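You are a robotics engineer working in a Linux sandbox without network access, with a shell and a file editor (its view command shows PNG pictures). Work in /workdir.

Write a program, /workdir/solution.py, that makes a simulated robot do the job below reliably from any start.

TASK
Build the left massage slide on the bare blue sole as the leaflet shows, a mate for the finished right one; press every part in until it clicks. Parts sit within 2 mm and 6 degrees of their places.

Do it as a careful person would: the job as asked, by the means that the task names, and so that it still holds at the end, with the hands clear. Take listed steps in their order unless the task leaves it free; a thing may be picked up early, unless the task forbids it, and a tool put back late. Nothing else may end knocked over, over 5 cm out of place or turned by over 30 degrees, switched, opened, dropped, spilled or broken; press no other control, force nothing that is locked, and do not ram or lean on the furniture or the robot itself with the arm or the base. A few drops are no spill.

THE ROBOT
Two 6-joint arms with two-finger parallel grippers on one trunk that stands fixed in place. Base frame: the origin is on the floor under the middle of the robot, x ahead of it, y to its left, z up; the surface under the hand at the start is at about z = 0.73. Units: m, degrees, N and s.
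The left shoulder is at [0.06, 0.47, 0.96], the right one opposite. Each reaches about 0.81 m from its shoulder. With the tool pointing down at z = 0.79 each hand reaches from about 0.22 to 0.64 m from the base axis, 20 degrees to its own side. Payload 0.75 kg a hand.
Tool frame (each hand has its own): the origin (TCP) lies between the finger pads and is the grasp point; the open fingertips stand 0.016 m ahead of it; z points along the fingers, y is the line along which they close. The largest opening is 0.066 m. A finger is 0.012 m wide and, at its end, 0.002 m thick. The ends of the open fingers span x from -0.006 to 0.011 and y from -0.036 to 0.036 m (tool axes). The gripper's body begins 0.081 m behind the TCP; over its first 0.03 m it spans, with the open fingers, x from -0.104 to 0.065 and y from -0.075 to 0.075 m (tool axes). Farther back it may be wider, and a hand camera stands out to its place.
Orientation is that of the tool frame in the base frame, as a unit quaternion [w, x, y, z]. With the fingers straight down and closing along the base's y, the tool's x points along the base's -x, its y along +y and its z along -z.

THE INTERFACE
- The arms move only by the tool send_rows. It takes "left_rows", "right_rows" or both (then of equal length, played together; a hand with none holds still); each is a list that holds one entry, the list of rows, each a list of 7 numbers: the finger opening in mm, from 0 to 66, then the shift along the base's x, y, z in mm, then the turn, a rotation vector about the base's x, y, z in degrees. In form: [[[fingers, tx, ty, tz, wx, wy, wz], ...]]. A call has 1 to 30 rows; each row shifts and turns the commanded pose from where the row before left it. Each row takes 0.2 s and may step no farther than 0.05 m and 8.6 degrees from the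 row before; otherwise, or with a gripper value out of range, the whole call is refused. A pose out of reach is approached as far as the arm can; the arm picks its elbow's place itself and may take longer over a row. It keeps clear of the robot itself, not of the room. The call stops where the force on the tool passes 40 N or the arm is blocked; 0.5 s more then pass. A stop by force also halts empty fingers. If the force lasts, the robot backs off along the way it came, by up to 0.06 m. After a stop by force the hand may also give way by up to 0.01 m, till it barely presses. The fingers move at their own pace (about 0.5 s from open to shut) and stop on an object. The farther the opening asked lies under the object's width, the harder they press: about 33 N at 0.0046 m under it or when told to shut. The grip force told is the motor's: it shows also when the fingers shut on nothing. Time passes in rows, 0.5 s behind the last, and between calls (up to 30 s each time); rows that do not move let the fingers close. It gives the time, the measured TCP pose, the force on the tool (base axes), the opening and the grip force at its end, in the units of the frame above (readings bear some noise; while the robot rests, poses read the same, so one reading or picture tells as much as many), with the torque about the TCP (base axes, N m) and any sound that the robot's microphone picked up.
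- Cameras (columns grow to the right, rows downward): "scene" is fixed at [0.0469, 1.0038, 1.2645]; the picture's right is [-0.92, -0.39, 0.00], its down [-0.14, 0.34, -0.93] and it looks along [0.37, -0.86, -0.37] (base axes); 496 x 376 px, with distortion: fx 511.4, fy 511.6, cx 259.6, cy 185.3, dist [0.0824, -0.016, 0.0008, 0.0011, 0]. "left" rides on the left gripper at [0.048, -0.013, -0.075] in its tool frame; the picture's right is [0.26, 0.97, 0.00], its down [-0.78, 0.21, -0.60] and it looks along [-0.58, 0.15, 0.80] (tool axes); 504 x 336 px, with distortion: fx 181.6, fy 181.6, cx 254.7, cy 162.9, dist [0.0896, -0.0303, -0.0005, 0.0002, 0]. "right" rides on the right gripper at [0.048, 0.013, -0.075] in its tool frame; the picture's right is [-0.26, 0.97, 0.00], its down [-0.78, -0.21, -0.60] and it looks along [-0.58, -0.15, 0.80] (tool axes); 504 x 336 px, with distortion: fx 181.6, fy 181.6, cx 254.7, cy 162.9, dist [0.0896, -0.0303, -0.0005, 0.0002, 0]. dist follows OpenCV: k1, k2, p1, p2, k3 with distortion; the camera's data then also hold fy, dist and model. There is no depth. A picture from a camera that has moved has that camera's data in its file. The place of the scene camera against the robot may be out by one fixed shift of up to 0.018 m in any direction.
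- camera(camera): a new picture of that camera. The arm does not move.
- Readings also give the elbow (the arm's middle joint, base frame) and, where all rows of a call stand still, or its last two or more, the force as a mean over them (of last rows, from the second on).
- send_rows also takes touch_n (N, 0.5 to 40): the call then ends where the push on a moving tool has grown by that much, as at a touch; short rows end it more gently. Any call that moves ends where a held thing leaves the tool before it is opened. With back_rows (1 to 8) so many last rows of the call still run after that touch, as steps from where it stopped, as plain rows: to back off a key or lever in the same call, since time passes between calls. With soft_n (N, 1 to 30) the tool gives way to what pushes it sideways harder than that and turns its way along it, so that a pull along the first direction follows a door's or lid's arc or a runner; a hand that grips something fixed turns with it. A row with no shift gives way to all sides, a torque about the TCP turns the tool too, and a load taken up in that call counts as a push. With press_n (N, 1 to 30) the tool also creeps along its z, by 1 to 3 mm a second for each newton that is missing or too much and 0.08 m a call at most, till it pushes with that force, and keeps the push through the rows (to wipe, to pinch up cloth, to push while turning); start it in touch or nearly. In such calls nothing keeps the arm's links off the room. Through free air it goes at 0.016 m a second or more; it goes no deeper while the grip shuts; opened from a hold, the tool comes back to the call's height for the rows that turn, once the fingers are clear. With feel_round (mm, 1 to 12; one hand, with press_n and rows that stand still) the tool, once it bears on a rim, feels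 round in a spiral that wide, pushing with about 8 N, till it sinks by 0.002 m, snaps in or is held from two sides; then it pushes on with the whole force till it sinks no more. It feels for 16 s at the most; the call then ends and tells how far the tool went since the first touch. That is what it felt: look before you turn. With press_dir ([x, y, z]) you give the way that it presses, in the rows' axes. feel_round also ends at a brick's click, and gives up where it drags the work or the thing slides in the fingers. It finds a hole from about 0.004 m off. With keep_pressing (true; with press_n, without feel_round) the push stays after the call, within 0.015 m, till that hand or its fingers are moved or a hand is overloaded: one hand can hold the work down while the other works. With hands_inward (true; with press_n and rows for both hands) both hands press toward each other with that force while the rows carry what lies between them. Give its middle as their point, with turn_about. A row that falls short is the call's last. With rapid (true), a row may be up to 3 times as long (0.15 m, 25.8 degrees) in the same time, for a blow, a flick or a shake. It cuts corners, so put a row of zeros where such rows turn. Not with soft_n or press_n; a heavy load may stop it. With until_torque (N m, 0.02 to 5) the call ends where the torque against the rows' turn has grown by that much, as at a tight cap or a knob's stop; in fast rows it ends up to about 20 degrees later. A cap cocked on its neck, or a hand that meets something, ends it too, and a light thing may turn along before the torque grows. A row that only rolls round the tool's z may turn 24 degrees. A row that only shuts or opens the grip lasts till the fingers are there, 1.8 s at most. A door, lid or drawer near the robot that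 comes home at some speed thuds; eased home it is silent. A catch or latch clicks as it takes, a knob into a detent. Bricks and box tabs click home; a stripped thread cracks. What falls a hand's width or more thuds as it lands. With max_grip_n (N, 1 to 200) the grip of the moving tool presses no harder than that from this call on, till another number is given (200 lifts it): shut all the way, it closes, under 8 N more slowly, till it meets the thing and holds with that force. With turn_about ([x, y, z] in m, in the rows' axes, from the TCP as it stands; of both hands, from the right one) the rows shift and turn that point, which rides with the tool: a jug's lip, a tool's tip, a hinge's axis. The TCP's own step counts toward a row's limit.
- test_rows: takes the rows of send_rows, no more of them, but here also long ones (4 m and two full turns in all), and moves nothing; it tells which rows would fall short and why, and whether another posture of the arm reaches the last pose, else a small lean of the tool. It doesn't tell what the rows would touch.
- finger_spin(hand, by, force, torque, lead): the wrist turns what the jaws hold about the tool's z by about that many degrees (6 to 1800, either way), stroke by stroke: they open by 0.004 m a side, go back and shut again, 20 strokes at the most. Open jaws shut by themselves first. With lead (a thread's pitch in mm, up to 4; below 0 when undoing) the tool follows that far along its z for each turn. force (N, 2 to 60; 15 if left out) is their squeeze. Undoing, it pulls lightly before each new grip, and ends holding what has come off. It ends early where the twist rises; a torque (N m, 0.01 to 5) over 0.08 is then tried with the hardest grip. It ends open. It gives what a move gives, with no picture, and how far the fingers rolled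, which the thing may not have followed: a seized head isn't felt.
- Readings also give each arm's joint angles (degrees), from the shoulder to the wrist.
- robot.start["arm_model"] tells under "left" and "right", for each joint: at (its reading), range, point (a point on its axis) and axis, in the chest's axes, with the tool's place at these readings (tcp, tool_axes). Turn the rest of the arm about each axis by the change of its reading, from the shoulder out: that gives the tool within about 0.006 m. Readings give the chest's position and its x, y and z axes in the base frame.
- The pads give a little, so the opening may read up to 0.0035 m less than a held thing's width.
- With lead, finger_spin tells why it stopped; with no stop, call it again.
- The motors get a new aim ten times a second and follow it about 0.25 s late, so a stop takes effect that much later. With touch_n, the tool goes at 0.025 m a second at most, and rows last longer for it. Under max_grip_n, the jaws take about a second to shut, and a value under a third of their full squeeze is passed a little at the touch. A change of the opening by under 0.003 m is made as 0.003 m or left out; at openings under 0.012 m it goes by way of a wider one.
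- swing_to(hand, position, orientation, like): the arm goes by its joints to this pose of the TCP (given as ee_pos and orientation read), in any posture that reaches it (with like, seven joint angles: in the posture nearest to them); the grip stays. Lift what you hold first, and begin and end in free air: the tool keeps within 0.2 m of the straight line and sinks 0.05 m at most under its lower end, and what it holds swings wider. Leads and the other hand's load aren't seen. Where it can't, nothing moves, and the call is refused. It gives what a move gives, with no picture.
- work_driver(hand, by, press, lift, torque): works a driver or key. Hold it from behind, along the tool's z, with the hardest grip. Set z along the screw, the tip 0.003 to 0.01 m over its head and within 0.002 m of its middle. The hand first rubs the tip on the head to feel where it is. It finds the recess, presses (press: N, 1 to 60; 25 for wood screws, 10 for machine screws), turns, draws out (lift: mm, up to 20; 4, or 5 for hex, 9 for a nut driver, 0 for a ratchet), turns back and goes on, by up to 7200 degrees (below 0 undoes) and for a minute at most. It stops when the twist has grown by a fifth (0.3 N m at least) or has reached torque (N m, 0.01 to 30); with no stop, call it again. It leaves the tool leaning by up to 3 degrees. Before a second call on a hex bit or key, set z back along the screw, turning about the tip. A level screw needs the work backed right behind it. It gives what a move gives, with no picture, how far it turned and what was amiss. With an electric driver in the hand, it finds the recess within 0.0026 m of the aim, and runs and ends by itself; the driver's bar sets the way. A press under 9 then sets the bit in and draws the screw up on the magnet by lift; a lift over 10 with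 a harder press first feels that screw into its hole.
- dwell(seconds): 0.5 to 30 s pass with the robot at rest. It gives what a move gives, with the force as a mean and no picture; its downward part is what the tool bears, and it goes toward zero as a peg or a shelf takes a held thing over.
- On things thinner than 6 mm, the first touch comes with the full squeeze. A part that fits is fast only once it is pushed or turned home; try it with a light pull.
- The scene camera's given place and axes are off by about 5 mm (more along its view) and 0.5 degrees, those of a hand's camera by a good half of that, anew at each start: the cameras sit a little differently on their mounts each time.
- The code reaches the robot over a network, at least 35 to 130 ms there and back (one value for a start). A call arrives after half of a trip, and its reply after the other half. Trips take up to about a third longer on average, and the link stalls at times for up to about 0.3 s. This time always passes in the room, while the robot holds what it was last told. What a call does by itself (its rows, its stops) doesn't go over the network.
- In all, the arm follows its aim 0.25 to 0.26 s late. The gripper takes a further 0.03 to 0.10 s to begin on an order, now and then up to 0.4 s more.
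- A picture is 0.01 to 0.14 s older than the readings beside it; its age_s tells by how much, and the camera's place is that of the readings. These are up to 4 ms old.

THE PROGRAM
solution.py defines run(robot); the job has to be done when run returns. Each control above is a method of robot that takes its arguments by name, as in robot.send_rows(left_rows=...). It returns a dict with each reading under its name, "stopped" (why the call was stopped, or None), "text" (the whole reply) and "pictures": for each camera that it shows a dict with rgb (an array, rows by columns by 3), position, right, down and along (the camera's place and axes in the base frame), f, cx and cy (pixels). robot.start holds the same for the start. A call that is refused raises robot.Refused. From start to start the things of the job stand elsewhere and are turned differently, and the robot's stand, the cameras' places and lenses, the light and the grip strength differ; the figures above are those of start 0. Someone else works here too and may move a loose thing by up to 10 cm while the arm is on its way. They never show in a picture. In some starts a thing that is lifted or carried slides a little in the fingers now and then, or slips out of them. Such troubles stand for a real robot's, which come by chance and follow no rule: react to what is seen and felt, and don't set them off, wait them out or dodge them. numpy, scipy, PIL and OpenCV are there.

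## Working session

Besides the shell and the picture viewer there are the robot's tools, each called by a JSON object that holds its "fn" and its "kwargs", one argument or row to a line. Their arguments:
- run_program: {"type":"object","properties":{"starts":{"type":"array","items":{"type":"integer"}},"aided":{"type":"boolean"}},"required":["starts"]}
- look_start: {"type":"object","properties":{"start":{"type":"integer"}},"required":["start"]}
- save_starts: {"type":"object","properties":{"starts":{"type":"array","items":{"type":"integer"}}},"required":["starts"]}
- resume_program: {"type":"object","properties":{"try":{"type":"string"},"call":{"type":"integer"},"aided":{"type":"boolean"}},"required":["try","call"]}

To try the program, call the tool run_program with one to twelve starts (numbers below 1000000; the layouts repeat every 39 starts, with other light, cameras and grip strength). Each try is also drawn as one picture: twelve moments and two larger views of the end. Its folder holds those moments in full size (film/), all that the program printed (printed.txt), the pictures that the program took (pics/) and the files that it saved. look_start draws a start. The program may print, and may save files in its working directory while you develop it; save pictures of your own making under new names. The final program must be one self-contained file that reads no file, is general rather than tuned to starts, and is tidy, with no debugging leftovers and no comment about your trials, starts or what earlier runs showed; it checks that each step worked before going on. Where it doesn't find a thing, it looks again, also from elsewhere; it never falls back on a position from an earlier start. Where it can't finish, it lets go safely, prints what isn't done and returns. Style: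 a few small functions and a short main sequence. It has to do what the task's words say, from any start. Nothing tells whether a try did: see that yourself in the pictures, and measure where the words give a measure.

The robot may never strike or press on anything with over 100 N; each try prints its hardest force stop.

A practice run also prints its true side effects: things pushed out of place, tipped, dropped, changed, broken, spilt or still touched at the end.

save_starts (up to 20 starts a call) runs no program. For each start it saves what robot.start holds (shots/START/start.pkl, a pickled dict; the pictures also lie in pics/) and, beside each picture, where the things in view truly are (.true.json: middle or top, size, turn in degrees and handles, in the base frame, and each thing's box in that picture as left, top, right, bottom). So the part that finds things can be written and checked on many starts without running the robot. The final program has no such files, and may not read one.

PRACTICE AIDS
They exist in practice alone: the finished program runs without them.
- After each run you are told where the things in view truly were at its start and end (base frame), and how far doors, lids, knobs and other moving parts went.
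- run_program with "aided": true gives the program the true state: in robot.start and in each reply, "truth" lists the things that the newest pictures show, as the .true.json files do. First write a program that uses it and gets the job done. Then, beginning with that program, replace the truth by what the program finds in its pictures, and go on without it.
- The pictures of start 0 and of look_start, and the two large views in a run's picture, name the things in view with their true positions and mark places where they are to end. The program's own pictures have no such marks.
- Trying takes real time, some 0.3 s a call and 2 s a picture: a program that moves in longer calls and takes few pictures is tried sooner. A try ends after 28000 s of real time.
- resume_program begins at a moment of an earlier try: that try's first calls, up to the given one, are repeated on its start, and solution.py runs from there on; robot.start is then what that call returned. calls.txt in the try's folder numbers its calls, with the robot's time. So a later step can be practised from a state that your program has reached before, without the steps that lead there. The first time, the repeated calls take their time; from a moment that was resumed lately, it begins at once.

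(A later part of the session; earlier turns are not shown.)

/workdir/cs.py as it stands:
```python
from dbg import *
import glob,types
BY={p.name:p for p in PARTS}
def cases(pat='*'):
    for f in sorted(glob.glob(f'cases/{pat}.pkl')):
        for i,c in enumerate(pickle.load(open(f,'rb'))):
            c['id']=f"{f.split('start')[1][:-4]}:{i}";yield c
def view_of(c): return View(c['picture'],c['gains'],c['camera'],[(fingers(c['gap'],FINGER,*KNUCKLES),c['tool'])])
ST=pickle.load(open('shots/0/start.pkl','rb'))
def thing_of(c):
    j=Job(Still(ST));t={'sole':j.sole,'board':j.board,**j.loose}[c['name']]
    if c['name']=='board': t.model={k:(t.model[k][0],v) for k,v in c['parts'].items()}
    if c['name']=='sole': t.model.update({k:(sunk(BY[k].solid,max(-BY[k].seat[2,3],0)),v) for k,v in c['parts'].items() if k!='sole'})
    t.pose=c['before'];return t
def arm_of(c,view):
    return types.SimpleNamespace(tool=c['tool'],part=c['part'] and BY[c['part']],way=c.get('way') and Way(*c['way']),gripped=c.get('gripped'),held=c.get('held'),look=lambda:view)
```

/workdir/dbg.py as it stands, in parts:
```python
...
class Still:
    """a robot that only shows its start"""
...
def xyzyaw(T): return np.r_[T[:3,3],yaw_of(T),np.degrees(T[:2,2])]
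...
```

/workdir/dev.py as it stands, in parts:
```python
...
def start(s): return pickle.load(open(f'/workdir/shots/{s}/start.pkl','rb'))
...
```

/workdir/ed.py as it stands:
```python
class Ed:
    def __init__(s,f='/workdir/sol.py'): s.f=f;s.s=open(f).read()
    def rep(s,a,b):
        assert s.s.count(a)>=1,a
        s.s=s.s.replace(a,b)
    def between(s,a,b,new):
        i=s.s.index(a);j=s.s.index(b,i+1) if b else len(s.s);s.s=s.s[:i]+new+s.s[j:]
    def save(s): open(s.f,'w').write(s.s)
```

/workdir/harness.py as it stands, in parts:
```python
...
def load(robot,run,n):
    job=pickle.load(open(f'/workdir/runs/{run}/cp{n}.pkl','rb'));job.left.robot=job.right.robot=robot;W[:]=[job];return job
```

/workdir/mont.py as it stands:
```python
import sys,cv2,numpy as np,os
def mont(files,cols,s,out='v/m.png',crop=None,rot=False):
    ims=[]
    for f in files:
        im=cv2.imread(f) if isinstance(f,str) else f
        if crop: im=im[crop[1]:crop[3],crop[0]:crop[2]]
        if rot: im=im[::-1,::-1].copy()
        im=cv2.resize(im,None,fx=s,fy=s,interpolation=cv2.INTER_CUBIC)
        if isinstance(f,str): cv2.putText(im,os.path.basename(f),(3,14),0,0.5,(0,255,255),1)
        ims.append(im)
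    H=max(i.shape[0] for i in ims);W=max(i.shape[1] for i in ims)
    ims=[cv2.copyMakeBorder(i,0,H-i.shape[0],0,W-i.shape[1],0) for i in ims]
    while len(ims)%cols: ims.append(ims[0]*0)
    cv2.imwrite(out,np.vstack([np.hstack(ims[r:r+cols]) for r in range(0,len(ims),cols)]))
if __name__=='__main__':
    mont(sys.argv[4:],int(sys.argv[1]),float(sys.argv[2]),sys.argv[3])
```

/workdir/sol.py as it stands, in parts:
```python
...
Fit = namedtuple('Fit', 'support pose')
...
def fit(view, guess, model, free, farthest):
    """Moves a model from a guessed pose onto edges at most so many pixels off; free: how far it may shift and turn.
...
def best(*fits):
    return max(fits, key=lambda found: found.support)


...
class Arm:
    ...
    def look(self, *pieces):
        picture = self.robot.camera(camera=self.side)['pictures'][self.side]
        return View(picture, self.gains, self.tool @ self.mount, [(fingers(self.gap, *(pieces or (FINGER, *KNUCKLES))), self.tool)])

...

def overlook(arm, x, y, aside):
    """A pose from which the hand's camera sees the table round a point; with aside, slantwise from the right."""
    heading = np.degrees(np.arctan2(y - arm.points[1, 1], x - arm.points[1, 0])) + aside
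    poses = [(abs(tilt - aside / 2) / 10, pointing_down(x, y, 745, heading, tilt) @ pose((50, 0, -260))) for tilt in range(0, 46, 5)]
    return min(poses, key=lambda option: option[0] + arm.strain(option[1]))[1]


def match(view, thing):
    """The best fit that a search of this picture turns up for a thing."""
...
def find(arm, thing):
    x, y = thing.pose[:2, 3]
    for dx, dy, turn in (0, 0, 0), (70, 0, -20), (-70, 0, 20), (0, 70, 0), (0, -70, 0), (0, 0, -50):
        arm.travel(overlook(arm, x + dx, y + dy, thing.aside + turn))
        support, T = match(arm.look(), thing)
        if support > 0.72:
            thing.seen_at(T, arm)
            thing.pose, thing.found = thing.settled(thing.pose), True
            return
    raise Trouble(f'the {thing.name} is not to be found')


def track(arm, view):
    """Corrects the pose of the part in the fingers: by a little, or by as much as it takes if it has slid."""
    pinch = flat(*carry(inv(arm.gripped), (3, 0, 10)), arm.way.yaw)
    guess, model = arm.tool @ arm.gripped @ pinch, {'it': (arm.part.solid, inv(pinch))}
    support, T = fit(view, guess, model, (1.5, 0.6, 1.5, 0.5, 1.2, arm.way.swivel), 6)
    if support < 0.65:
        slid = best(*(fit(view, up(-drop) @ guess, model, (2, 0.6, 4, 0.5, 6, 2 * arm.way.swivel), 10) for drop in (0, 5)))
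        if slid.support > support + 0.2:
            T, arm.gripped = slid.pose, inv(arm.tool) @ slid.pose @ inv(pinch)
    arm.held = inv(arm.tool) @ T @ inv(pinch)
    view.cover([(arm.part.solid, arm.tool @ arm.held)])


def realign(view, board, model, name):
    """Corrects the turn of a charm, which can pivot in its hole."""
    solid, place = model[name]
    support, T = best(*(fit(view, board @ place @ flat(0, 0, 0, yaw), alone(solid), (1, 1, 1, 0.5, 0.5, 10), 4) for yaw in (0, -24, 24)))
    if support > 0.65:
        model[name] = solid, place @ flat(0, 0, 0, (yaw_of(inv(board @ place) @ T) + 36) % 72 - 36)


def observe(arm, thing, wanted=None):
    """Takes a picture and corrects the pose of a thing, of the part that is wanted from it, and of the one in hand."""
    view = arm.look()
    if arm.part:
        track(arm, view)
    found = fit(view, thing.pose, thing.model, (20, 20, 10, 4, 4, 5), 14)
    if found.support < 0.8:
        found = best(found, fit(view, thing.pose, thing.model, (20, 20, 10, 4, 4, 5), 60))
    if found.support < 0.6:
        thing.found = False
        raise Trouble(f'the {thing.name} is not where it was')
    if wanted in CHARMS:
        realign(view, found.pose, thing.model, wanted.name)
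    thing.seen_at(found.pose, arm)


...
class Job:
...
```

View /workdir/v/m.png

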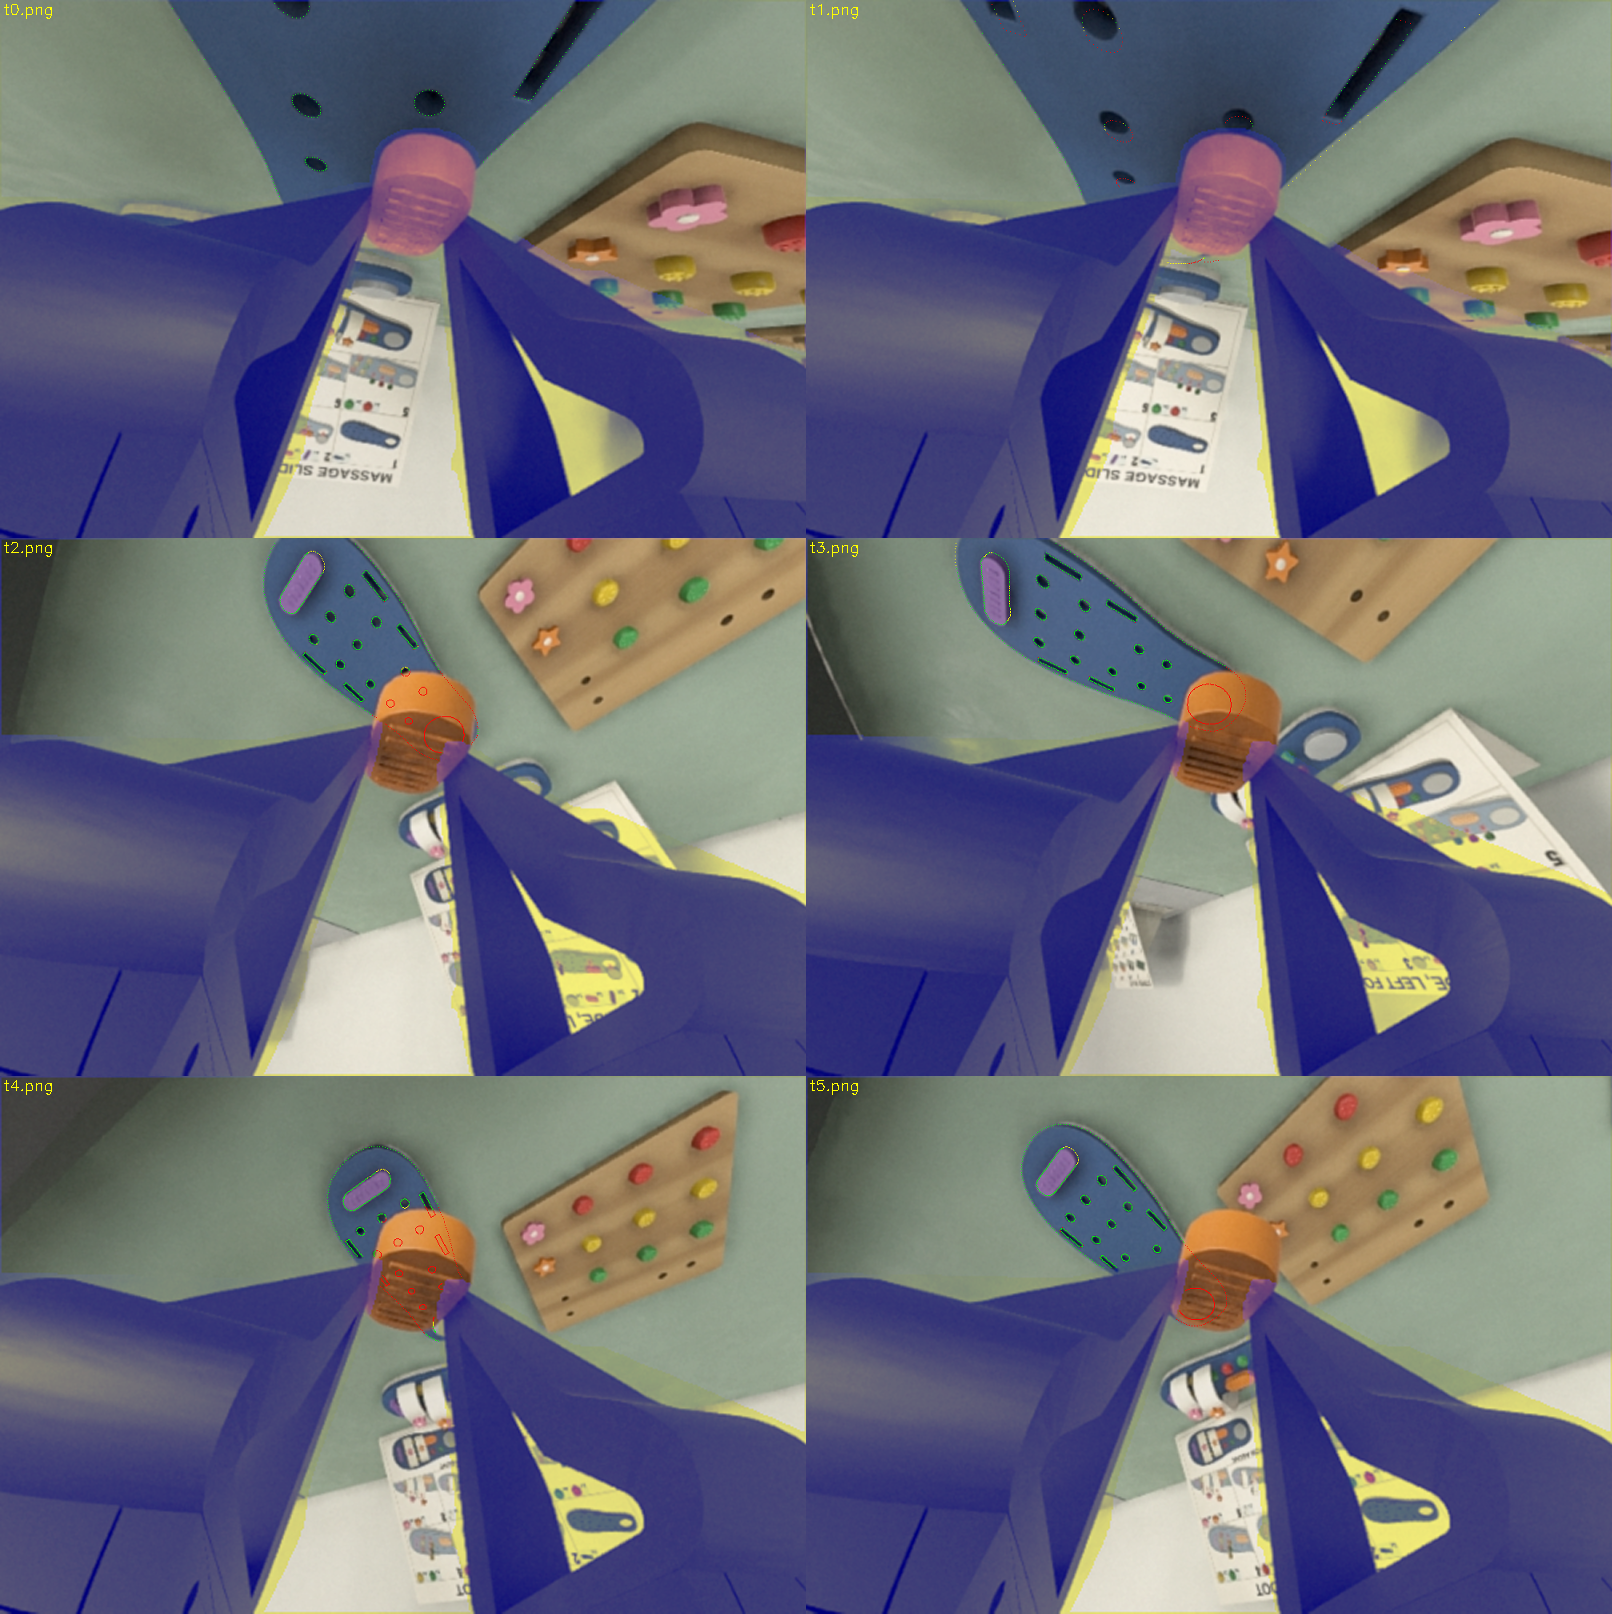

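```bash
cd /workdir && python - <<'E'
from ed import *
e=Ed()
s=e.s
i=s.index("def track(arm, view):");j=s.index("def realign(")
track=s[i:j];e.s=s[:i]+s[j:]
e.rep("def overlook(",track+'''def glance(arm):
    view = arm.look()
    if arm.part:
        track(arm, view)
    return view


def overlook(''')
e.rep("match(arm.look(), thing)","match(glance(arm), thing)")
e.between("    view = arm.look()\n    if arm.part:\n        track(arm, view)\n    found = fit(","    if found.support < 0.6:","""    view, found = glance(arm), Fit(0, thing.pose)
    for reach in 14, 6, 60:
        if found.support < 0.8:
            found = best(found, fit(view, thing.pose, thing.model, (20, 20, 10, 4, 4, 5), reach))
""")
e.save()
E
cat > q6.py <<'E'
from cs import *
import sol
C=list(cases('028_start128'))
for c in C[38:43]:
    v=view_of(c);t=thing_of(c);a=arm_of(dict(C[37],tool=c['tool']),v);sol.track(a,v);s,T=match(v,t);print(s,xyzyaw(T))
E
python q6.py; sed -n '/^def observe/,/^# -----/p' sol.py
```

```text
0.9497126436781609 [403.49 -47.35 749.16 -86.03   1.59   0.21]
0.9373522458628841 [406.88 -52.72 754.83 -86.11   2.68   0.93]
0.9408450704225352 [403.45 -42.39 745.23 -85.87   2.21  -2.02]
0.9526462395543176 [404.17 -49.32 748.74 -85.78   1.88   0.7 ]
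0.9595827900912647 [405.07 -44.67 745.4  -85.75   2.22   0.9 ]
def observe(arm, thing, wanted=None):
    """Takes a picture and corrects the pose of a thing, of the part that is wanted from it, and of the one in hand."""
    view, found = glance(arm), Fit(0, thing.pose)
    for reach in 14, 6, 60:
        if found.support < 0.8:
            found = best(found, fit(view, thing.pose, thing.model, (20, 20, 10, 4, 4, 5), reach))
    if found.support < 0.6:
        thing.found = False
        raise Trouble(f'the {thing.name} is not where it was')
    if wanted in CHARMS:
        realign(view, found.pose, thing.model, wanted.name)
    thing.seen_at(found.pose, arm)


# ---------------------------------------------------------------- handling
```

```bash
cd /workdir && cp sol.py sol_v5.py && python -c "
from dbg import *
j=Job(Still(pickle.load(open('shots/0/start.pkl','rb'))));print(j.right.certainty,j.right.tool)"
```

```text
[[ 3.6  -0.   -0.    1.04 -0.    0.  ]
 [-0.   14.74  2.43  0.    0.48 -0.  ]
 [-0.    2.43 13.48  0.    0.88 -0.  ]
 [ 1.04  0.    0.    0.45  0.    0.  ]
 [-0.    0.48  0.88  0.    0.74 -0.  ]
 [ 0.   -0.   -0.    0.   -0.    0.11]] [[  -1.     -0.     -0.01  335.2 ]
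 [  -0.      1.     -0.01 -107.9 ]
 [   0.01   -0.01   -1.   1010.  ]
 [   0.      0.      0.      1.  ]]
```

{"fn": "run_program", "kwargs": {
  "starts": [140,134,145,146,148,150,151,152,155,157,158,160]
}}

```text
start 140: the program ran to its end; ended at 1201 s after 699 calls; force stops 0; side effects: none; picture: runs/029_start140/film.png
truly, at the start (base frame, m): bare blue sole middle [0.466, -0.125, 0.74], turned -155.0 degrees; heel cushion middle [0.645, -0.321, 0.74], turned -168.0 degrees; arch pad middle [0.59, 0.197, 0.743], turned 162.0 degrees; toe ridge middle [0.54, 0.087, 0.742], turned 162.0 degrees; red massage stud middle [0.453, 0.262, 0.743], turned 162.0 degrees; yellow massage stud middle [0.501, 0.247, 0.743], turned 162.0 degrees; red massage stud middle [0.438, 0.214, 0.743], turned 162.0 degrees; yellow massage stud middle [0.486, 0.199, 0.743], turned 162.0 degrees; green massage stud middle [0.549, 0.232, 0.743], turned 162.0 degrees; yellow massage stud middle [0.471, 0.151, 0.743], turned 162.0 degrees; green massage stud middle [0.534, 0.184, 0.743], turned 162.0 degrees; red massage stud middle [0.423, 0.166, 0.743], turned 162.0 degrees; green massage stud middle [0.519, 0.136, 0.743], turned 162.0 degrees; low slide strap middle [0.475, -0.348, 0.756], turned -163.0 degrees; tall slide strap middle [0.44, -0.412, 0.764], turned -179.0 degrees; flower charm middle [0.408, 0.119, 0.742], turned 162.0 degrees
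truly, at the end (base frame, m): bare blue sole middle [0.462, -0.13, 0.74], turned -157.0 degrees; heel cushion middle [0.426, -0.044, 0.749], turned -173.0 degrees; arch pad middle [0.438, -0.116, 0.752], turned -156.0 degrees; toe ridge middle [0.5, -0.226, 0.751], turned -157.0 degrees; yellow massage stud middle [0.453, -0.18, 0.751], turned -157.0 degrees; red massage stud middle [0.465, -0.208, 0.751], turned -47.0 degrees; yellow massage stud middle [0.505, -0.158, 0.751], turned -180.0 degrees; green massage stud middle [0.479, -0.169, 0.751], turned -160.0 degrees; yellow massage stud middle [0.491, -0.197, 0.751], turned -167.0 degrees; green massage stud middle [0.46, -0.074, 0.751], turned -178.0 degrees; red massage stud middle [0.517, -0.186, 0.751], turned 173.0 degrees; green massage stud middle [0.484, -0.13, 0.751], turned -44.0 degrees; low slide strap middle [0.486, -0.185, 0.767], turned 23.0 degrees; tall slide strap middle [0.468, -0.143, 0.774], turned 23.0 degrees; flower charm middle [0.485, -0.186, 0.794], turned -156.0 degrees; star charm middle [0.467, -0.143, 0.809], turned -157.0 degrees
the low strap is not where it was: trying again
done 16 slid 0 real 2030

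start 134: the program ran to its end; ended at 977 s after 591 calls; force stops 0; side effects: none; picture: runs/029_start134/film.png
truly, at the start (base frame, m): bare blue sole middle [0.475, -0.116, 0.74], turned 153.0 degrees; heel cushion middle [0.66, -0.356, 0.74], turned -164.0 degrees; arch pad middle [0.623, 0.241, 0.743], turned 178.0 degrees; toe ridge middle [0.604, 0.122, 0.742], turned 178.0 degrees; red massage stud middle [0.473, 0.266, 0.743], turned 178.0 degrees; yellow massage stud middle [0.523, 0.264, 0.743], turned 178.0 degrees; red massage stud middle [0.472, 0.216, 0.743], turned 178.0 degrees; yellow massage stud middle [0.522, 0.215, 0.743], turned 178.0 degrees; green massage stud middle [0.573, 0.263, 0.743], turned 178.0 degrees; yellow massage stud middle [0.52, 0.165, 0.743], turned 178.0 degrees; green massage stud middle [0.572, 0.213, 0.743], turned 178.0 degrees; red massage stud middle [0.47, 0.166, 0.743], turned 178.0 degrees; green massage stud middle [0.57, 0.163, 0.743], turned 178.0 degrees; low slide strap middle [0.397, -0.337, 0.756], turned 148.0 degrees; tall slide strap middle [0.524, -0.33, 0.764], turned -169.0 degrees; flower charm middle [0.468, 0.116, 0.742], turned 178.0 degrees
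truly, at the end (base frame, m): bare blue sole middle [0.396, -0.034, 0.74], turned 86.0 degrees; heel cushion middle [0.489, -0.042, 0.749], turned 116.0 degrees; arch pad middle [0.419, -0.019, 0.752], turned -94.0 degrees; toe ridge middle [0.293, -0.023, 0.751], turned 85.0 degrees; red massage stud middle [0.416, -0.056, 0.751], turned 75.0 degrees; yellow massage stud middle [0.356, -0.003, 0.751], turned -175.0 degrees; red massage stud middle [0.325, -0.001, 0.751], turned 146.0 degrees; yellow massage stud middle [0.351, -0.059, 0.751], turned 86.0 degrees; green massage stud middle [0.354, -0.031, 0.751], turned 96.0 degrees; yellow massage stud middle [0.323, -0.029, 0.751], turned 146.0 degrees; green massage stud middle [0.446, -0.059, 0.751], turned 105.0 degrees; red massage stud middle [0.321, -0.057, 0.751], turned 96.0 degrees; green massage stud middle [0.386, -0.054, 0.751], turned 126.0 degrees; low slide strap middle [0.388, -0.358, 0.747], turned 168.0 degrees; tall slide strap middle [0.524, -0.33, 0.764], turned -169.0 degrees; flower charm middle [0.467, 0.114, 0.742], turned 179.0 degrees
the low strap is not where it was: trying again
the low strap is not where it was: trying again
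the low strap is not where it was: trying again
the low strap is not where it was: trying again
the low strap is not where it was: trying again
the low strap is not where it was: trying again
the low strap is not where it was: trying again
Stopped: the low strap is not where it was. Not done: low strap, tall strap, flower, star
done 12 slid 0 real 1694

start 145: the program ran to its end; ended at 1063 s after 647 calls; force stops 0; side effects: none; picture: runs/029_start145/film.png
truly, at the start (base frame, m): bare blue sole middle [0.52, -0.137, 0.74], turned -180.0 degrees; heel cushion middle [0.63, -0.338, 0.74], turned 163.0 degrees; arch pad middle [0.563, 0.253, 0.743], turned -154.0 degrees; toe ridge middle [0.602, 0.138, 0.742], turned -154.0 degrees; red massage stud middle [0.42, 0.206, 0.743], turned -154.0 degrees; yellow massage stud middle [0.465, 0.228, 0.743], turned -154.0 degrees; red massage stud middle [0.441, 0.161, 0.743], turned -154.0 degrees; yellow massage stud middle [0.486, 0.183, 0.743], turned -154.0 degrees; green massage stud middle [0.51, 0.249, 0.743], turned -154.0 degrees; yellow massage stud middle [0.508, 0.138, 0.743], turned -154.0 degrees; green massage stud middle [0.531, 0.204, 0.743], turned -154.0 degrees; red massage stud middle [0.463, 0.116, 0.743], turned -154.0 degrees; green massage stud middle [0.553, 0.159, 0.743], turned -154.0 degrees; low slide strap middle [0.497, -0.344, 0.756], turned -160.0 degrees; tall slide strap middle [0.444, -0.45, 0.764], turned -155.0 degrees; flower charm middle [0.484, 0.071, 0.742], turned -154.0 degrees
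truly, at the end (base frame, m): bare blue sole middle [0.513, -0.139, 0.74], turned 179.0 degrees; heel cushion middle [0.515, -0.045, 0.749], turned 163.0 degrees; arch pad middle [0.496, -0.117, 0.752], turned -1.0 degrees; toe ridge middle [0.509, -0.242, 0.751], turned -1.0 degrees; red massage stud middle [0.533, -0.117, 0.751], turned -162.0 degrees; yellow massage stud middle [0.485, -0.181, 0.751], turned -152.0 degrees; red massage stud middle [0.484, -0.212, 0.751], turned -82.0 degrees; yellow massage stud middle [0.541, -0.182, 0.751], turned -151.0 degrees; green massage stud middle [0.513, -0.181, 0.751], turned -41.0 degrees; green massage stud middle [0.534, -0.088, 0.751], turned -152.0 degrees; red massage stud middle [0.54, -0.213, 0.751], turned -140.0 degrees; green massage stud middle [0.533, -0.147, 0.751], turned -131.0 degrees; low slide strap middle [0.512, -0.199, 0.767], turned -1.0 degrees; tall slide strap middle [0.513, -0.153, 0.774], turned -1.0 degrees; flower charm middle [0.512, -0.199, 0.794], turned -180.0 degrees; star charm middle [0.512, -0.153, 0.809], turned -177.0 degrees
done 16 slid 0 real 1903

start 146: the program ran to its end; ended at 1071 s after 659 calls; force stops 0; side effects: none; picture: runs/029_start146/film.png
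truly, at the start (base frame, m): bare blue sole middle [0.494, -0.084, 0.74], turned 180.0 degrees; heel cushion middle [0.604, -0.346, 0.74], turned -166.0 degrees; arch pad middle [0.612, 0.219, 0.743], turned 161.0 degrees; toe ridge middle [0.559, 0.11, 0.742], turned 161.0 degrees; red massage stud middle [0.477, 0.286, 0.743], turned 161.0 degrees; yellow massage stud middle [0.524, 0.27, 0.743], turned 161.0 degrees; red massage stud middle [0.461, 0.239, 0.743], turned 161.0 degrees; yellow massage stud middle [0.508, 0.223, 0.743], turned 161.0 degrees; green massage stud middle [0.571, 0.254, 0.743], turned 161.0 degrees; yellow massage stud middle [0.492, 0.176, 0.743], turned 161.0 degrees; green massage stud middle [0.555, 0.207, 0.743], turned 161.0 degrees; red massage stud middle [0.444, 0.192, 0.743], turned 161.0 degrees; green massage stud middle [0.539, 0.159, 0.743], turned 161.0 degrees; low slide strap middle [0.5, -0.297, 0.756], turned 155.0 degrees; tall slide strap middle [0.436, -0.388, 0.764], turned 149.0 degrees; flower charm middle [0.427, 0.145, 0.742], turned 161.0 degrees
truly, at the end (base frame, m): bare blue sole middle [0.49, -0.09, 0.74], turned 176.0 degrees; heel cushion middle [0.497, 0.004, 0.749], turned 162.0 degrees; arch pad middle [0.475, -0.067, 0.752], turned 176.0 degrees; toe ridge middle [0.48, -0.192, 0.751], turned 176.0 degrees; red massage stud middle [0.512, -0.069, 0.751], turned 157.0 degrees; yellow massage stud middle [0.459, -0.13, 0.751], turned -113.0 degrees; red massage stud middle [0.457, -0.161, 0.751], turned -144.0 degrees; yellow massage stud middle [0.515, -0.134, 0.751], turned -73.0 degrees; green massage stud middle [0.487, -0.132, 0.751], turned -174.0 degrees; yellow massage stud middle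 [0.485, -0.163, 0.751], turned -134.0 degrees; green massage stud middle [0.514, -0.04, 0.751], turned -175.0 degrees; red massage stud middle [0.513, -0.165, 0.751], turned 157.0 degrees; green massage stud middle [0.51, -0.099, 0.751], turned -174.0 degrees; low slide strap middle [0.486, -0.15, 0.767], turned -5.0 degrees; tall slide strap middle [0.489, -0.104, 0.774], turned -4.0 degrees; flower charm middle [0.485, -0.15, 0.794], turned 176.0 degrees
done 16 slid 0 real 1937

start 148: the program ran to its end; ended at 1088 s after 638 calls; force stops 0; side effects: none; picture: runs/029_start148/film.png
truly, at the start (base frame, m): bare blue sole middle [0.492, -0.146, 0.74], turned -179.0 degrees; heel cushion middle [0.598, -0.318, 0.74], turned 151.0 degrees; arch pad middle [0.571, 0.254, 0.743], turned -162.0 degrees; toe ridge middle [0.593, 0.135, 0.742], turned -162.0 degrees; red massage stud middle [0.422, 0.227, 0.743], turned -162.0 degrees; yellow massage stud middle [0.469, 0.242, 0.743], turned -162.0 degrees; red massage stud middle [0.437, 0.179, 0.743], turned -162.0 degrees; yellow massage stud middle [0.485, 0.195, 0.743], turned -162.0 degrees; green massage stud middle [0.517, 0.258, 0.743], turned -162.0 degrees; yellow massage stud middle [0.5, 0.147, 0.743], turned -162.0 degrees; green massage stud middle [0.532, 0.21, 0.743], turned -162.0 degrees; red massage stud middle [0.452, 0.132, 0.743], turned -162.0 degrees; green massage stud middle [0.547, 0.162, 0.743], turned -162.0 degrees; low slide strap middle [0.434, -0.342, 0.756], turned -166.0 degrees; tall slide strap middle [0.505, -0.46, 0.764], turned 170.0 degrees; flower charm middle [0.467, 0.084, 0.742], turned -162.0 degrees
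truly, at the end (base frame, m): bare blue sole middle [0.487, -0.148, 0.74], turned -177.0 degrees; heel cushion middle [0.482, -0.054, 0.749], turned 146.0 degrees; arch pad middle [0.469, -0.127, 0.752], turned 3.0 degrees; toe ridge middle [0.489, -0.251, 0.751], turned -179.0 degrees; red massage stud middle [0.506, -0.125, 0.751], turned -168.0 degrees; yellow massage stud middle [0.461, -0.191, 0.751], turned -48.0 degrees; yellow massage stud middle [0.517, -0.188, 0.751], turned -48.0 degrees; green massage stud middle [0.489, -0.19, 0.751], turned -35.0 degrees; green massage stud middle [0.504, -0.095, 0.751], turned -27.0 degrees; green massage stud middle [0.507, -0.155, 0.751], turned -35.0 degrees; low slide strap middle [0.49, -0.208, 0.767], turned 3.0 degrees; tall slide strap middle [0.488, -0.162, 0.774], turned 3.0 degrees; flower charm middle [0.489, -0.208, 0.794], turned -178.0 degrees; star charm middle [0.487, -0.162, 0.809], turned -174.0 degrees; parts board middle [0.517, 0.176, 0.736], turned -70.0 degrees
done 16 slid 0 real 1846

start 150: the program ran to its end; ended at 1117 s after 658 calls; force stops 0; side effects: none; picture: runs/029_start150/film.png
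truly, at the start (base frame, m): bare blue sole middle [0.505, -0.117, 0.74], turned -169.0 degrees; heel cushion middle [0.543, -0.349, 0.74], turned 159.0 degrees; arch pad middle [0.54, 0.264, 0.743], turned -161.0 degrees; toe ridge middle [0.564, 0.146, 0.742], turned -161.0 degrees; red massage stud middle [0.391, 0.234, 0.743], turned -161.0 degrees; yellow massage stud middle [0.439, 0.251, 0.743], turned -161.0 degrees; red massage stud middle [0.408, 0.187, 0.743], turned -161.0 degrees; yellow massage stud middle [0.455, 0.203, 0.743], turned -161.0 degrees; green massage stud middle [0.486, 0.267, 0.743], turned -161.0 degrees; yellow massage stud middle [0.471, 0.156, 0.743], turned -161.0 degrees; green massage stud middle [0.502, 0.219, 0.743], turned -161.0 degrees; red massage stud middle [0.424, 0.14, 0.743], turned -161.0 degrees; green massage stud middle [0.518, 0.172, 0.743], turned -161.0 degrees; low slide strap middle [0.383, -0.326, 0.756], turned 170.0 degrees; tall slide strap middle [0.625, -0.433, 0.764], turned 159.0 degrees; flower charm middle [0.439, 0.092, 0.742], turned -161.0 degrees
truly, at the end (base frame, m): bare blue sole middle [0.497, -0.109, 0.74], turned -164.0 degrees; heel cushion middle [0.471, -0.019, 0.749], turned -105.0 degrees; arch pad middle [0.475, -0.093, 0.752], turned 17.0 degrees; toe ridge middle [0.523, -0.209, 0.751], turned -164.0 degrees; red massage stud middle [0.51, -0.083, 0.751], turned -156.0 degrees; yellow massage stud middle [0.482, -0.158, 0.751], turned -152.0 degrees; yellow massage stud middle [0.536, -0.142, 0.751], turned -155.0 degrees; green massage stud middle [0.509, -0.15, 0.751], turned -150.0 degrees; yellow massage stud middle [0.518, -0.179, 0.751], turned -64.0 degrees; green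 massage stud middle [0.502, -0.054, 0.751], turned 18.0 degrees; low slide strap middle [0.514, -0.167, 0.767], turned 16.0 degrees; tall slide strap middle [0.501, -0.123, 0.774], turned 16.0 degrees; flower charm middle [0.513, -0.167, 0.794], turned 160.0 degrees; star charm middle [0.5, -0.123, 0.809], turned -163.0 degrees; figure three type middle [0.552, 0.413, 0.753], turned -90.0 degrees; parts board middle [0.487, 0.189, 0.736], turned -71.0 degrees
done 16 slid 0 real 1899

start 151: the program ran to its end; ended at 1060 s after 654 calls; force stops 0; side effects: none; picture: runs/029_start151/film.png
truly, at the start (base frame, m): bare blue sole middle [0.494, -0.151, 0.74], turned 169.0 degrees; heel cushion middle [0.678, -0.313, 0.74], turned -162.0 degrees; arch pad middle [0.529, 0.2, 0.743], turned 148.0 degrees; toe ridge middle [0.453, 0.106, 0.742], turned 148.0 degrees; red massage stud middle [0.412, 0.297, 0.743], turned 148.0 degrees; yellow massage stud middle [0.454, 0.27, 0.743], turned 148.0 degrees; red massage stud middle [0.385, 0.254, 0.743], turned 148.0 degrees; yellow massage stud middle [0.428, 0.228, 0.743], turned 148.0 degrees; green massage stud middle [0.497, 0.244, 0.743], turned 148.0 degrees; yellow massage stud middle [0.401, 0.185, 0.743], turned 148.0 degrees; green massage stud middle [0.47, 0.201, 0.743], turned 148.0 degrees; red massage stud middle [0.359, 0.212, 0.743], turned 148.0 degrees; green massage stud middle [0.444, 0.159, 0.743], turned 148.0 degrees; low slide strap middle [0.477, -0.34, 0.756], turned -166.0 degrees; tall slide strap middle [0.417, -0.425, 0.764], turned 168.0 degrees; flower charm middle [0.332, 0.17, 0.742], turned 148.0 degrees
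truly, at the end (base frame, m): bare blue sole middle [0.492, -0.149, 0.74], turned 169.0 degrees; heel cushion middle [0.51, -0.057, 0.749], turned -171.0 degrees; arch pad middle [0.479, -0.124, 0.752], turned 169.0 degrees; toe ridge middle [0.469, -0.25, 0.751], turned 169.0 degrees; red massage stud middle [0.516, -0.131, 0.751], turned 109.0 degrees; yellow massage stud middle [0.456, -0.185, 0.751], turned -82.0 degrees; red massage stud middle [0.45, -0.215, 0.751], turned -150.0 degrees; yellow massage stud middle [0.511, -0.196, 0.751], turned 120.0 degrees; green massage stud middle [0.484, -0.19, 0.751], turned -102.0 degrees; yellow massage stud middle [0.478, -0.221, 0.751], turned 140.0 degrees; red massage stud middle [0.505, -0.226, 0.751], turned -61.0 degrees; green massage stud middle [0.51, -0.161, 0.751], turned 150.0 degrees; low slide strap middle [0.48, -0.208, 0.767], turned -12.0 degrees; tall slide strap middle [0.489, -0.163, 0.774], turned -12.0 degrees; flower charm middle [0.48, -0.208, 0.794], turned 169.0 degrees; star charm middle [0.488, -0.163, 0.809], turned 170.0 degrees
done 16 slid 0 real 1798

start 152: the program ran to its end; ended at 1127 s after 670 calls; force stops 0; side effects: none; picture: runs/029_start152/film.png
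truly, at the start (base frame, m): bare blue sole middle [0.495, -0.151, 0.74], turned 167.0 degrees; heel cushion middle [0.67, -0.314, 0.74], turned 164.0 degrees; arch pad middle [0.605, 0.196, 0.743], turned 160.0 degrees; toe ridge middle [0.551, 0.088, 0.742], turned 160.0 degrees; red massage stud middle [0.47, 0.265, 0.743], turned 160.0 degrees; yellow massage stud middle [0.518, 0.248, 0.743], turned 160.0 degrees; red massage stud middle [0.454, 0.218, 0.743], turned 160.0 degrees; yellow massage stud middle [0.501, 0.201, 0.743], turned 160.0 degrees; green massage stud middle [0.565, 0.232, 0.743], turned 160.0 degrees; yellow massage stud middle [0.484, 0.154, 0.743], turned 160.0 degrees; green massage stud middle [0.548, 0.184, 0.743], turned 160.0 degrees; red massage stud middle [0.437, 0.171, 0.743], turned 160.0 degrees; green massage stud middle [0.531, 0.137, 0.743], turned 160.0 degrees; low slide strap middle [0.52, -0.343, 0.756], turned 168.0 degrees; tall slide strap middle [0.644, -0.427, 0.764], turned 172.0 degrees; flower charm middle [0.419, 0.124, 0.742], turned 160.0 degrees
truly, at the end (base frame, m): bare blue sole middle [0.486, -0.153, 0.74], turned 164.0 degrees; heel cushion middle [0.512, -0.063, 0.749], turned 172.0 degrees; arch pad middle [0.476, -0.127, 0.752], turned 164.0 degrees; toe ridge middle [0.455, -0.251, 0.751], turned 164.0 degrees; red massage stud middle [0.511, -0.137, 0.751], turned 125.0 degrees; yellow massage stud middle [0.447, -0.185, 0.751], turned -126.0 degrees; red massage stud middle [0.439, -0.215, 0.751], turned -156.0 degrees; yellow massage stud middle [0.501, -0.201, 0.751], turned 144.0 degrees; green massage stud middle [0.474, -0.193, 0.751], turned 164.0 degrees; yellow massage stud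 middle [0.466, -0.223, 0.751], turned 164.0 degrees; green massage stud middle [0.52, -0.108, 0.751], turned 164.0 degrees; red massage stud middle [0.493, -0.231, 0.751], turned -75.0 degrees; green massage stud middle [0.503, -0.166, 0.751], turned -109.0 degrees; low slide strap middle [0.469, -0.21, 0.767], turned -16.0 degrees; tall slide strap middle [0.482, -0.166, 0.774], turned -16.0 degrees; flower charm middle [0.469, -0.21, 0.794], turned 164.0 degrees
done 16 slid 0 real 1883

start 155: the program ran to its end; ended at 1223 s after 716 calls; force stops 0; side effects: massage instep is still touched; picture: runs/029_start155/film.png
truly, at the start (base frame, m): bare blue sole middle [0.472, -0.1, 0.74], turned -157.0 degrees; heel cushion middle [0.61, -0.348, 0.74], turned -158.0 degrees; arch pad middle [0.515, 0.288, 0.743], turned -156.0 degrees; toe ridge middle [0.55, 0.172, 0.742], turned -156.0 degrees; red massage stud middle [0.37, 0.246, 0.743], turned -156.0 degrees; yellow massage stud middle [0.416, 0.266, 0.743], turned -156.0 degrees; red massage stud middle [0.39, 0.201, 0.743], turned -156.0 degrees; yellow massage stud middle [0.436, 0.221, 0.743], turned -156.0 degrees; green massage stud middle [0.462, 0.286, 0.743], turned -156.0 degrees; yellow massage stud middle [0.456, 0.175, 0.743], turned -156.0 degrees; green massage stud middle [0.482, 0.24, 0.743], turned -156.0 degrees; red massage stud middle [0.41, 0.155, 0.743], turned -156.0 degrees; green massage stud middle [0.502, 0.195, 0.743], turned -156.0 degrees; low slide strap middle [0.499, -0.335, 0.756], turned -165.0 degrees; tall slide strap middle [0.489, -0.463, 0.764], turned 176.0 degrees; flower charm middle [0.429, 0.109, 0.742], turned -156.0 degrees
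truly, at the end (base frame, m): bare blue sole middle [0.295, 0.372, 0.898], turned 180.0 degrees; heel cushion middle [0.297, 0.465, 0.91], turned -126.0 degrees; arch pad middle [0.281, 0.393, 0.913], turned -180.0 degrees; toe ridge middle [0.294, 0.268, 0.906], turned -179.0 degrees; red massage stud middle [0.317, 0.393, 0.906], turned -160.0 degrees; yellow massage stud middle [0.269, 0.329, 0.913], turned -159.0 degrees; yellow massage stud middle [0.324, 0.329, 0.902], turned -169.0 degrees; green massage stud middle [0.297, 0.329, 0.908], turned 179.0 degrees; green massage stud middle [0.317, 0.423, 0.906], turned -160.0 degrees; green massage stud middle [0.317, 0.363, 0.905], turned -30.0 degrees; low slide strap middle [0.3, 0.311, 0.922], turned 0.0 degrees; tall slide strap middle [0.301, 0.357, 0.931], turned 0.0 degrees; flower charm middle [0.304, 0.31, 0.949], turned -179.0 degrees; star charm middle [0.307, 0.356, 0.965], turned 179.0 degrees; parts board middle [0.469, 0.208, 0.736], turned -66.0 degrees; type case middle [0.515, 0.49, 0.735], turned -90.0 degrees
the sole is not where it was: trying again
the sole is not to be found: trying again
the sole is not to be found: trying again
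the sole is not to be found: trying again
the sole is not to be found: trying again
the sole is not to be found: trying again
the sole is not to be found: trying again
Stopped: the sole is not to be found. Not done: sliding the sole back to its place
done 16 slid 0 real 2267

start 157: the program ran to its end; ended at 1107 s after 663 calls; force stops 0; side effects: none; picture: runs/029_start157/film.png
truly, at the start (base frame, m): bare blue sole middle [0.452, -0.106, 0.74], turned -166.0 degrees; heel cushion middle [0.641, -0.354, 0.74], turned 165.0 degrees; arch pad middle [0.498, 0.216, 0.743], turned 168.0 degrees; toe ridge middle [0.459, 0.101, 0.742], turned 168.0 degrees; red massage stud middle [0.356, 0.266, 0.743], turned 168.0 degrees; yellow massage stud middle [0.405, 0.256, 0.743], turned 168.0 degrees; red massage stud middle [0.345, 0.218, 0.743], turned 168.0 degrees; yellow massage stud middle [0.394, 0.207, 0.743], turned 168.0 degrees; green massage stud middle [0.454, 0.246, 0.743], turned 168.0 degrees; yellow massage stud middle [0.384, 0.158, 0.743], turned 168.0 degrees; green massage stud middle [0.443, 0.197, 0.743], turned 168.0 degrees; red massage stud middle [0.335, 0.169, 0.743], turned 168.0 degrees; green massage stud middle [0.433, 0.148, 0.743], turned 168.0 degrees; low slide strap middle [0.498, -0.325, 0.756], turned -163.0 degrees; tall slide strap middle [0.41, -0.414, 0.764], turned 147.0 degrees; flower charm middle [0.324, 0.12, 0.742], turned 168.0 degrees
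truly, at the end (base frame, m): bare blue sole middle [0.446, -0.106, 0.74], turned -164.0 degrees; heel cushion middle [0.42, -0.015, 0.749], turned -159.0 degrees; arch pad middle [0.423, -0.089, 0.752], turned 17.0 degrees; toe ridge middle [0.472, -0.205, 0.751], turned -163.0 degrees; red massage stud middle [0.459, -0.079, 0.751], turned -1.0 degrees; yellow massage stud middle [0.431, -0.154, 0.751], turned 156.0 degrees; red massage stud middle [0.44, -0.183, 0.751], turned -80.0 degrees; yellow massage stud middle [0.485, -0.138, 0.751], turned -23.0 degrees; green massage stud middle [0.458, -0.146, 0.751], turned -43.0 degrees; yellow massage stud middle [0.466, -0.176, 0.751], turned -163.0 degrees; green massage stud middle [0.451, -0.05, 0.751], turned -4.0 degrees; green massage stud middle [0.467, -0.108, 0.751], turned -171.0 degrees; low slide strap middle [0.463, -0.163, 0.767], turned 16.0 degrees; tall slide strap middle [0.45, -0.119, 0.774], turned 16.0 degrees; flower charm middle [0.462, -0.163, 0.794], turned -162.0 degrees; star charm middle [0.449, -0.119, 0.809], turned -164.0 degrees
done 16 slid 0 real 1968

start 158: the program ran to its end; ended at 1091 s after 653 calls; force stops 0; side effects: none; picture: runs/029_start158/film.png
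truly, at the start (base frame, m): bare blue sole middle [0.5, -0.082, 0.74], turned -172.0 degrees; heel cushion middle [0.633, -0.354, 0.74], turned 147.0 degrees; arch pad middle [0.61, 0.24, 0.743], turned 164.0 degrees; toe ridge middle [0.563, 0.128, 0.742], turned 164.0 degrees; red massage stud middle [0.471, 0.3, 0.743], turned 164.0 degrees; yellow massage stud middle [0.519, 0.286, 0.743], turned 164.0 degrees; red massage stud middle [0.458, 0.252, 0.743], turned 164.0 degrees; yellow massage stud middle [0.506, 0.238, 0.743], turned 164.0 degrees; green massage stud middle [0.568, 0.273, 0.743], turned 164.0 degrees; yellow massage stud middle [0.492, 0.19, 0.743], turned 164.0 degrees; green massage stud middle [0.554, 0.224, 0.743], turned 164.0 degrees; red massage stud middle [0.444, 0.203, 0.743], turned 164.0 degrees; green massage stud middle [0.54, 0.176, 0.743], turned 164.0 degrees; low slide strap middle [0.508, -0.329, 0.756], turned -178.0 degrees; tall slide strap middle [0.491, -0.392, 0.764], turned -176.0 degrees; flower charm middle [0.43, 0.156, 0.742], turned 164.0 degrees
truly, at the end (base frame, m): bare blue sole middle [0.499, -0.082, 0.74], turned -171.0 degrees; heel cushion middle [0.484, 0.011, 0.749], turned 123.0 degrees; arch pad middle [0.479, -0.063, 0.752], turned -172.0 degrees; toe ridge middle [0.512, -0.184, 0.751], turned -171.0 degrees; red massage stud middle [0.515, -0.057, 0.751], turned 157.0 degrees; yellow massage stud middle [0.478, -0.128, 0.751], turned -85.0 degrees; red massage stud middle [0.482, -0.158, 0.751], turned -130.0 degrees; yellow massage stud middle [0.533, -0.119, 0.751], turned -60.0 degrees; green massage stud middle [0.505, -0.124, 0.751], turned -80.0 degrees; yellow massage stud middle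 [0.51, -0.154, 0.751], turned -151.0 degrees; green massage stud middle [0.511, -0.028, 0.751], turned -163.0 degrees; red massage stud middle [0.538, -0.15, 0.751], turned -40.0 degrees; green massage stud middle [0.52, -0.087, 0.751], turned -164.0 degrees; low slide strap middle [0.508, -0.141, 0.767], turned 8.0 degrees; tall slide strap middle [0.501, -0.096, 0.774], turned 9.0 degrees; flower charm middle [0.507, -0.141, 0.794], turned -170.0 degrees
done 16 slid 0 real 1884

start 160: the program ran to its end; ended at 1084 s after 680 calls; force stops 0; side effects: none; picture: runs/029_start160/film.png
truly, at the start (base frame, m): bare blue sole middle [0.491, -0.124, 0.74], turned 166.0 degrees; heel cushion middle [0.587, -0.345, 0.74], turned 178.0 degrees; arch pad middle [0.651, 0.191, 0.743], turned 159.0 degrees; toe ridge middle [0.594, 0.084, 0.742], turned 159.0 degrees; red massage stud middle [0.518, 0.264, 0.743], turned 159.0 degrees; yellow massage stud middle [0.565, 0.246, 0.743], turned 159.0 degrees; red massage stud middle [0.5, 0.217, 0.743], turned 159.0 degrees; yellow massage stud middle [0.547, 0.199, 0.743], turned 159.0 degrees; green massage stud middle [0.611, 0.228, 0.743], turned 159.0 degrees; yellow massage stud middle [0.529, 0.152, 0.743], turned 159.0 degrees; green massage stud middle [0.593, 0.181, 0.743], turned 159.0 degrees; red massage stud middle [0.482, 0.17, 0.743], turned 159.0 degrees; green massage stud middle [0.576, 0.134, 0.743], turned 159.0 degrees; low slide strap middle [0.49, -0.323, 0.756], turned 172.0 degrees; tall slide strap middle [0.489, -0.417, 0.764], turned -146.0 degrees; flower charm middle [0.464, 0.124, 0.742], turned 159.0 degrees
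truly, at the end (base frame, m): bare blue sole middle [0.482, -0.123, 0.74], turned 167.0 degrees; heel cushion middle [0.503, -0.031, 0.749], turned -110.0 degrees; arch pad middle [0.47, -0.097, 0.752], turned 168.0 degrees; toe ridge middle [0.456, -0.222, 0.751], turned 167.0 degrees; red massage stud middle [0.506, -0.106, 0.751], turned -79.0 degrees; yellow massage stud middle [0.445, -0.157, 0.751], turned -153.0 degrees; red massage stud middle [0.438, -0.188, 0.751], turned -152.0 degrees; yellow massage stud middle [0.5, -0.17, 0.751], turned 159.0 degrees; green massage stud middle [0.473, -0.164, 0.751], turned -152.0 degrees; yellow massage stud middle [0.466, -0.194, 0.751], turned -153.0 degrees; green massage stud middle [0.513, -0.076, 0.751], turned -89.0 degrees; red massage stud middle [0.493, -0.2, 0.751], turned 161.0 degrees; green massage stud middle [0.5, -0.135, 0.751], turned -142.0 degrees; low slide strap middle [0.469, -0.181, 0.767], turned -13.0 degrees; tall slide strap middle [0.479, -0.136, 0.774], turned -13.0 degrees; flower charm middle [0.468, -0.181, 0.794], turned 167.0 degrees
done 16 slid 0 real 1850
```

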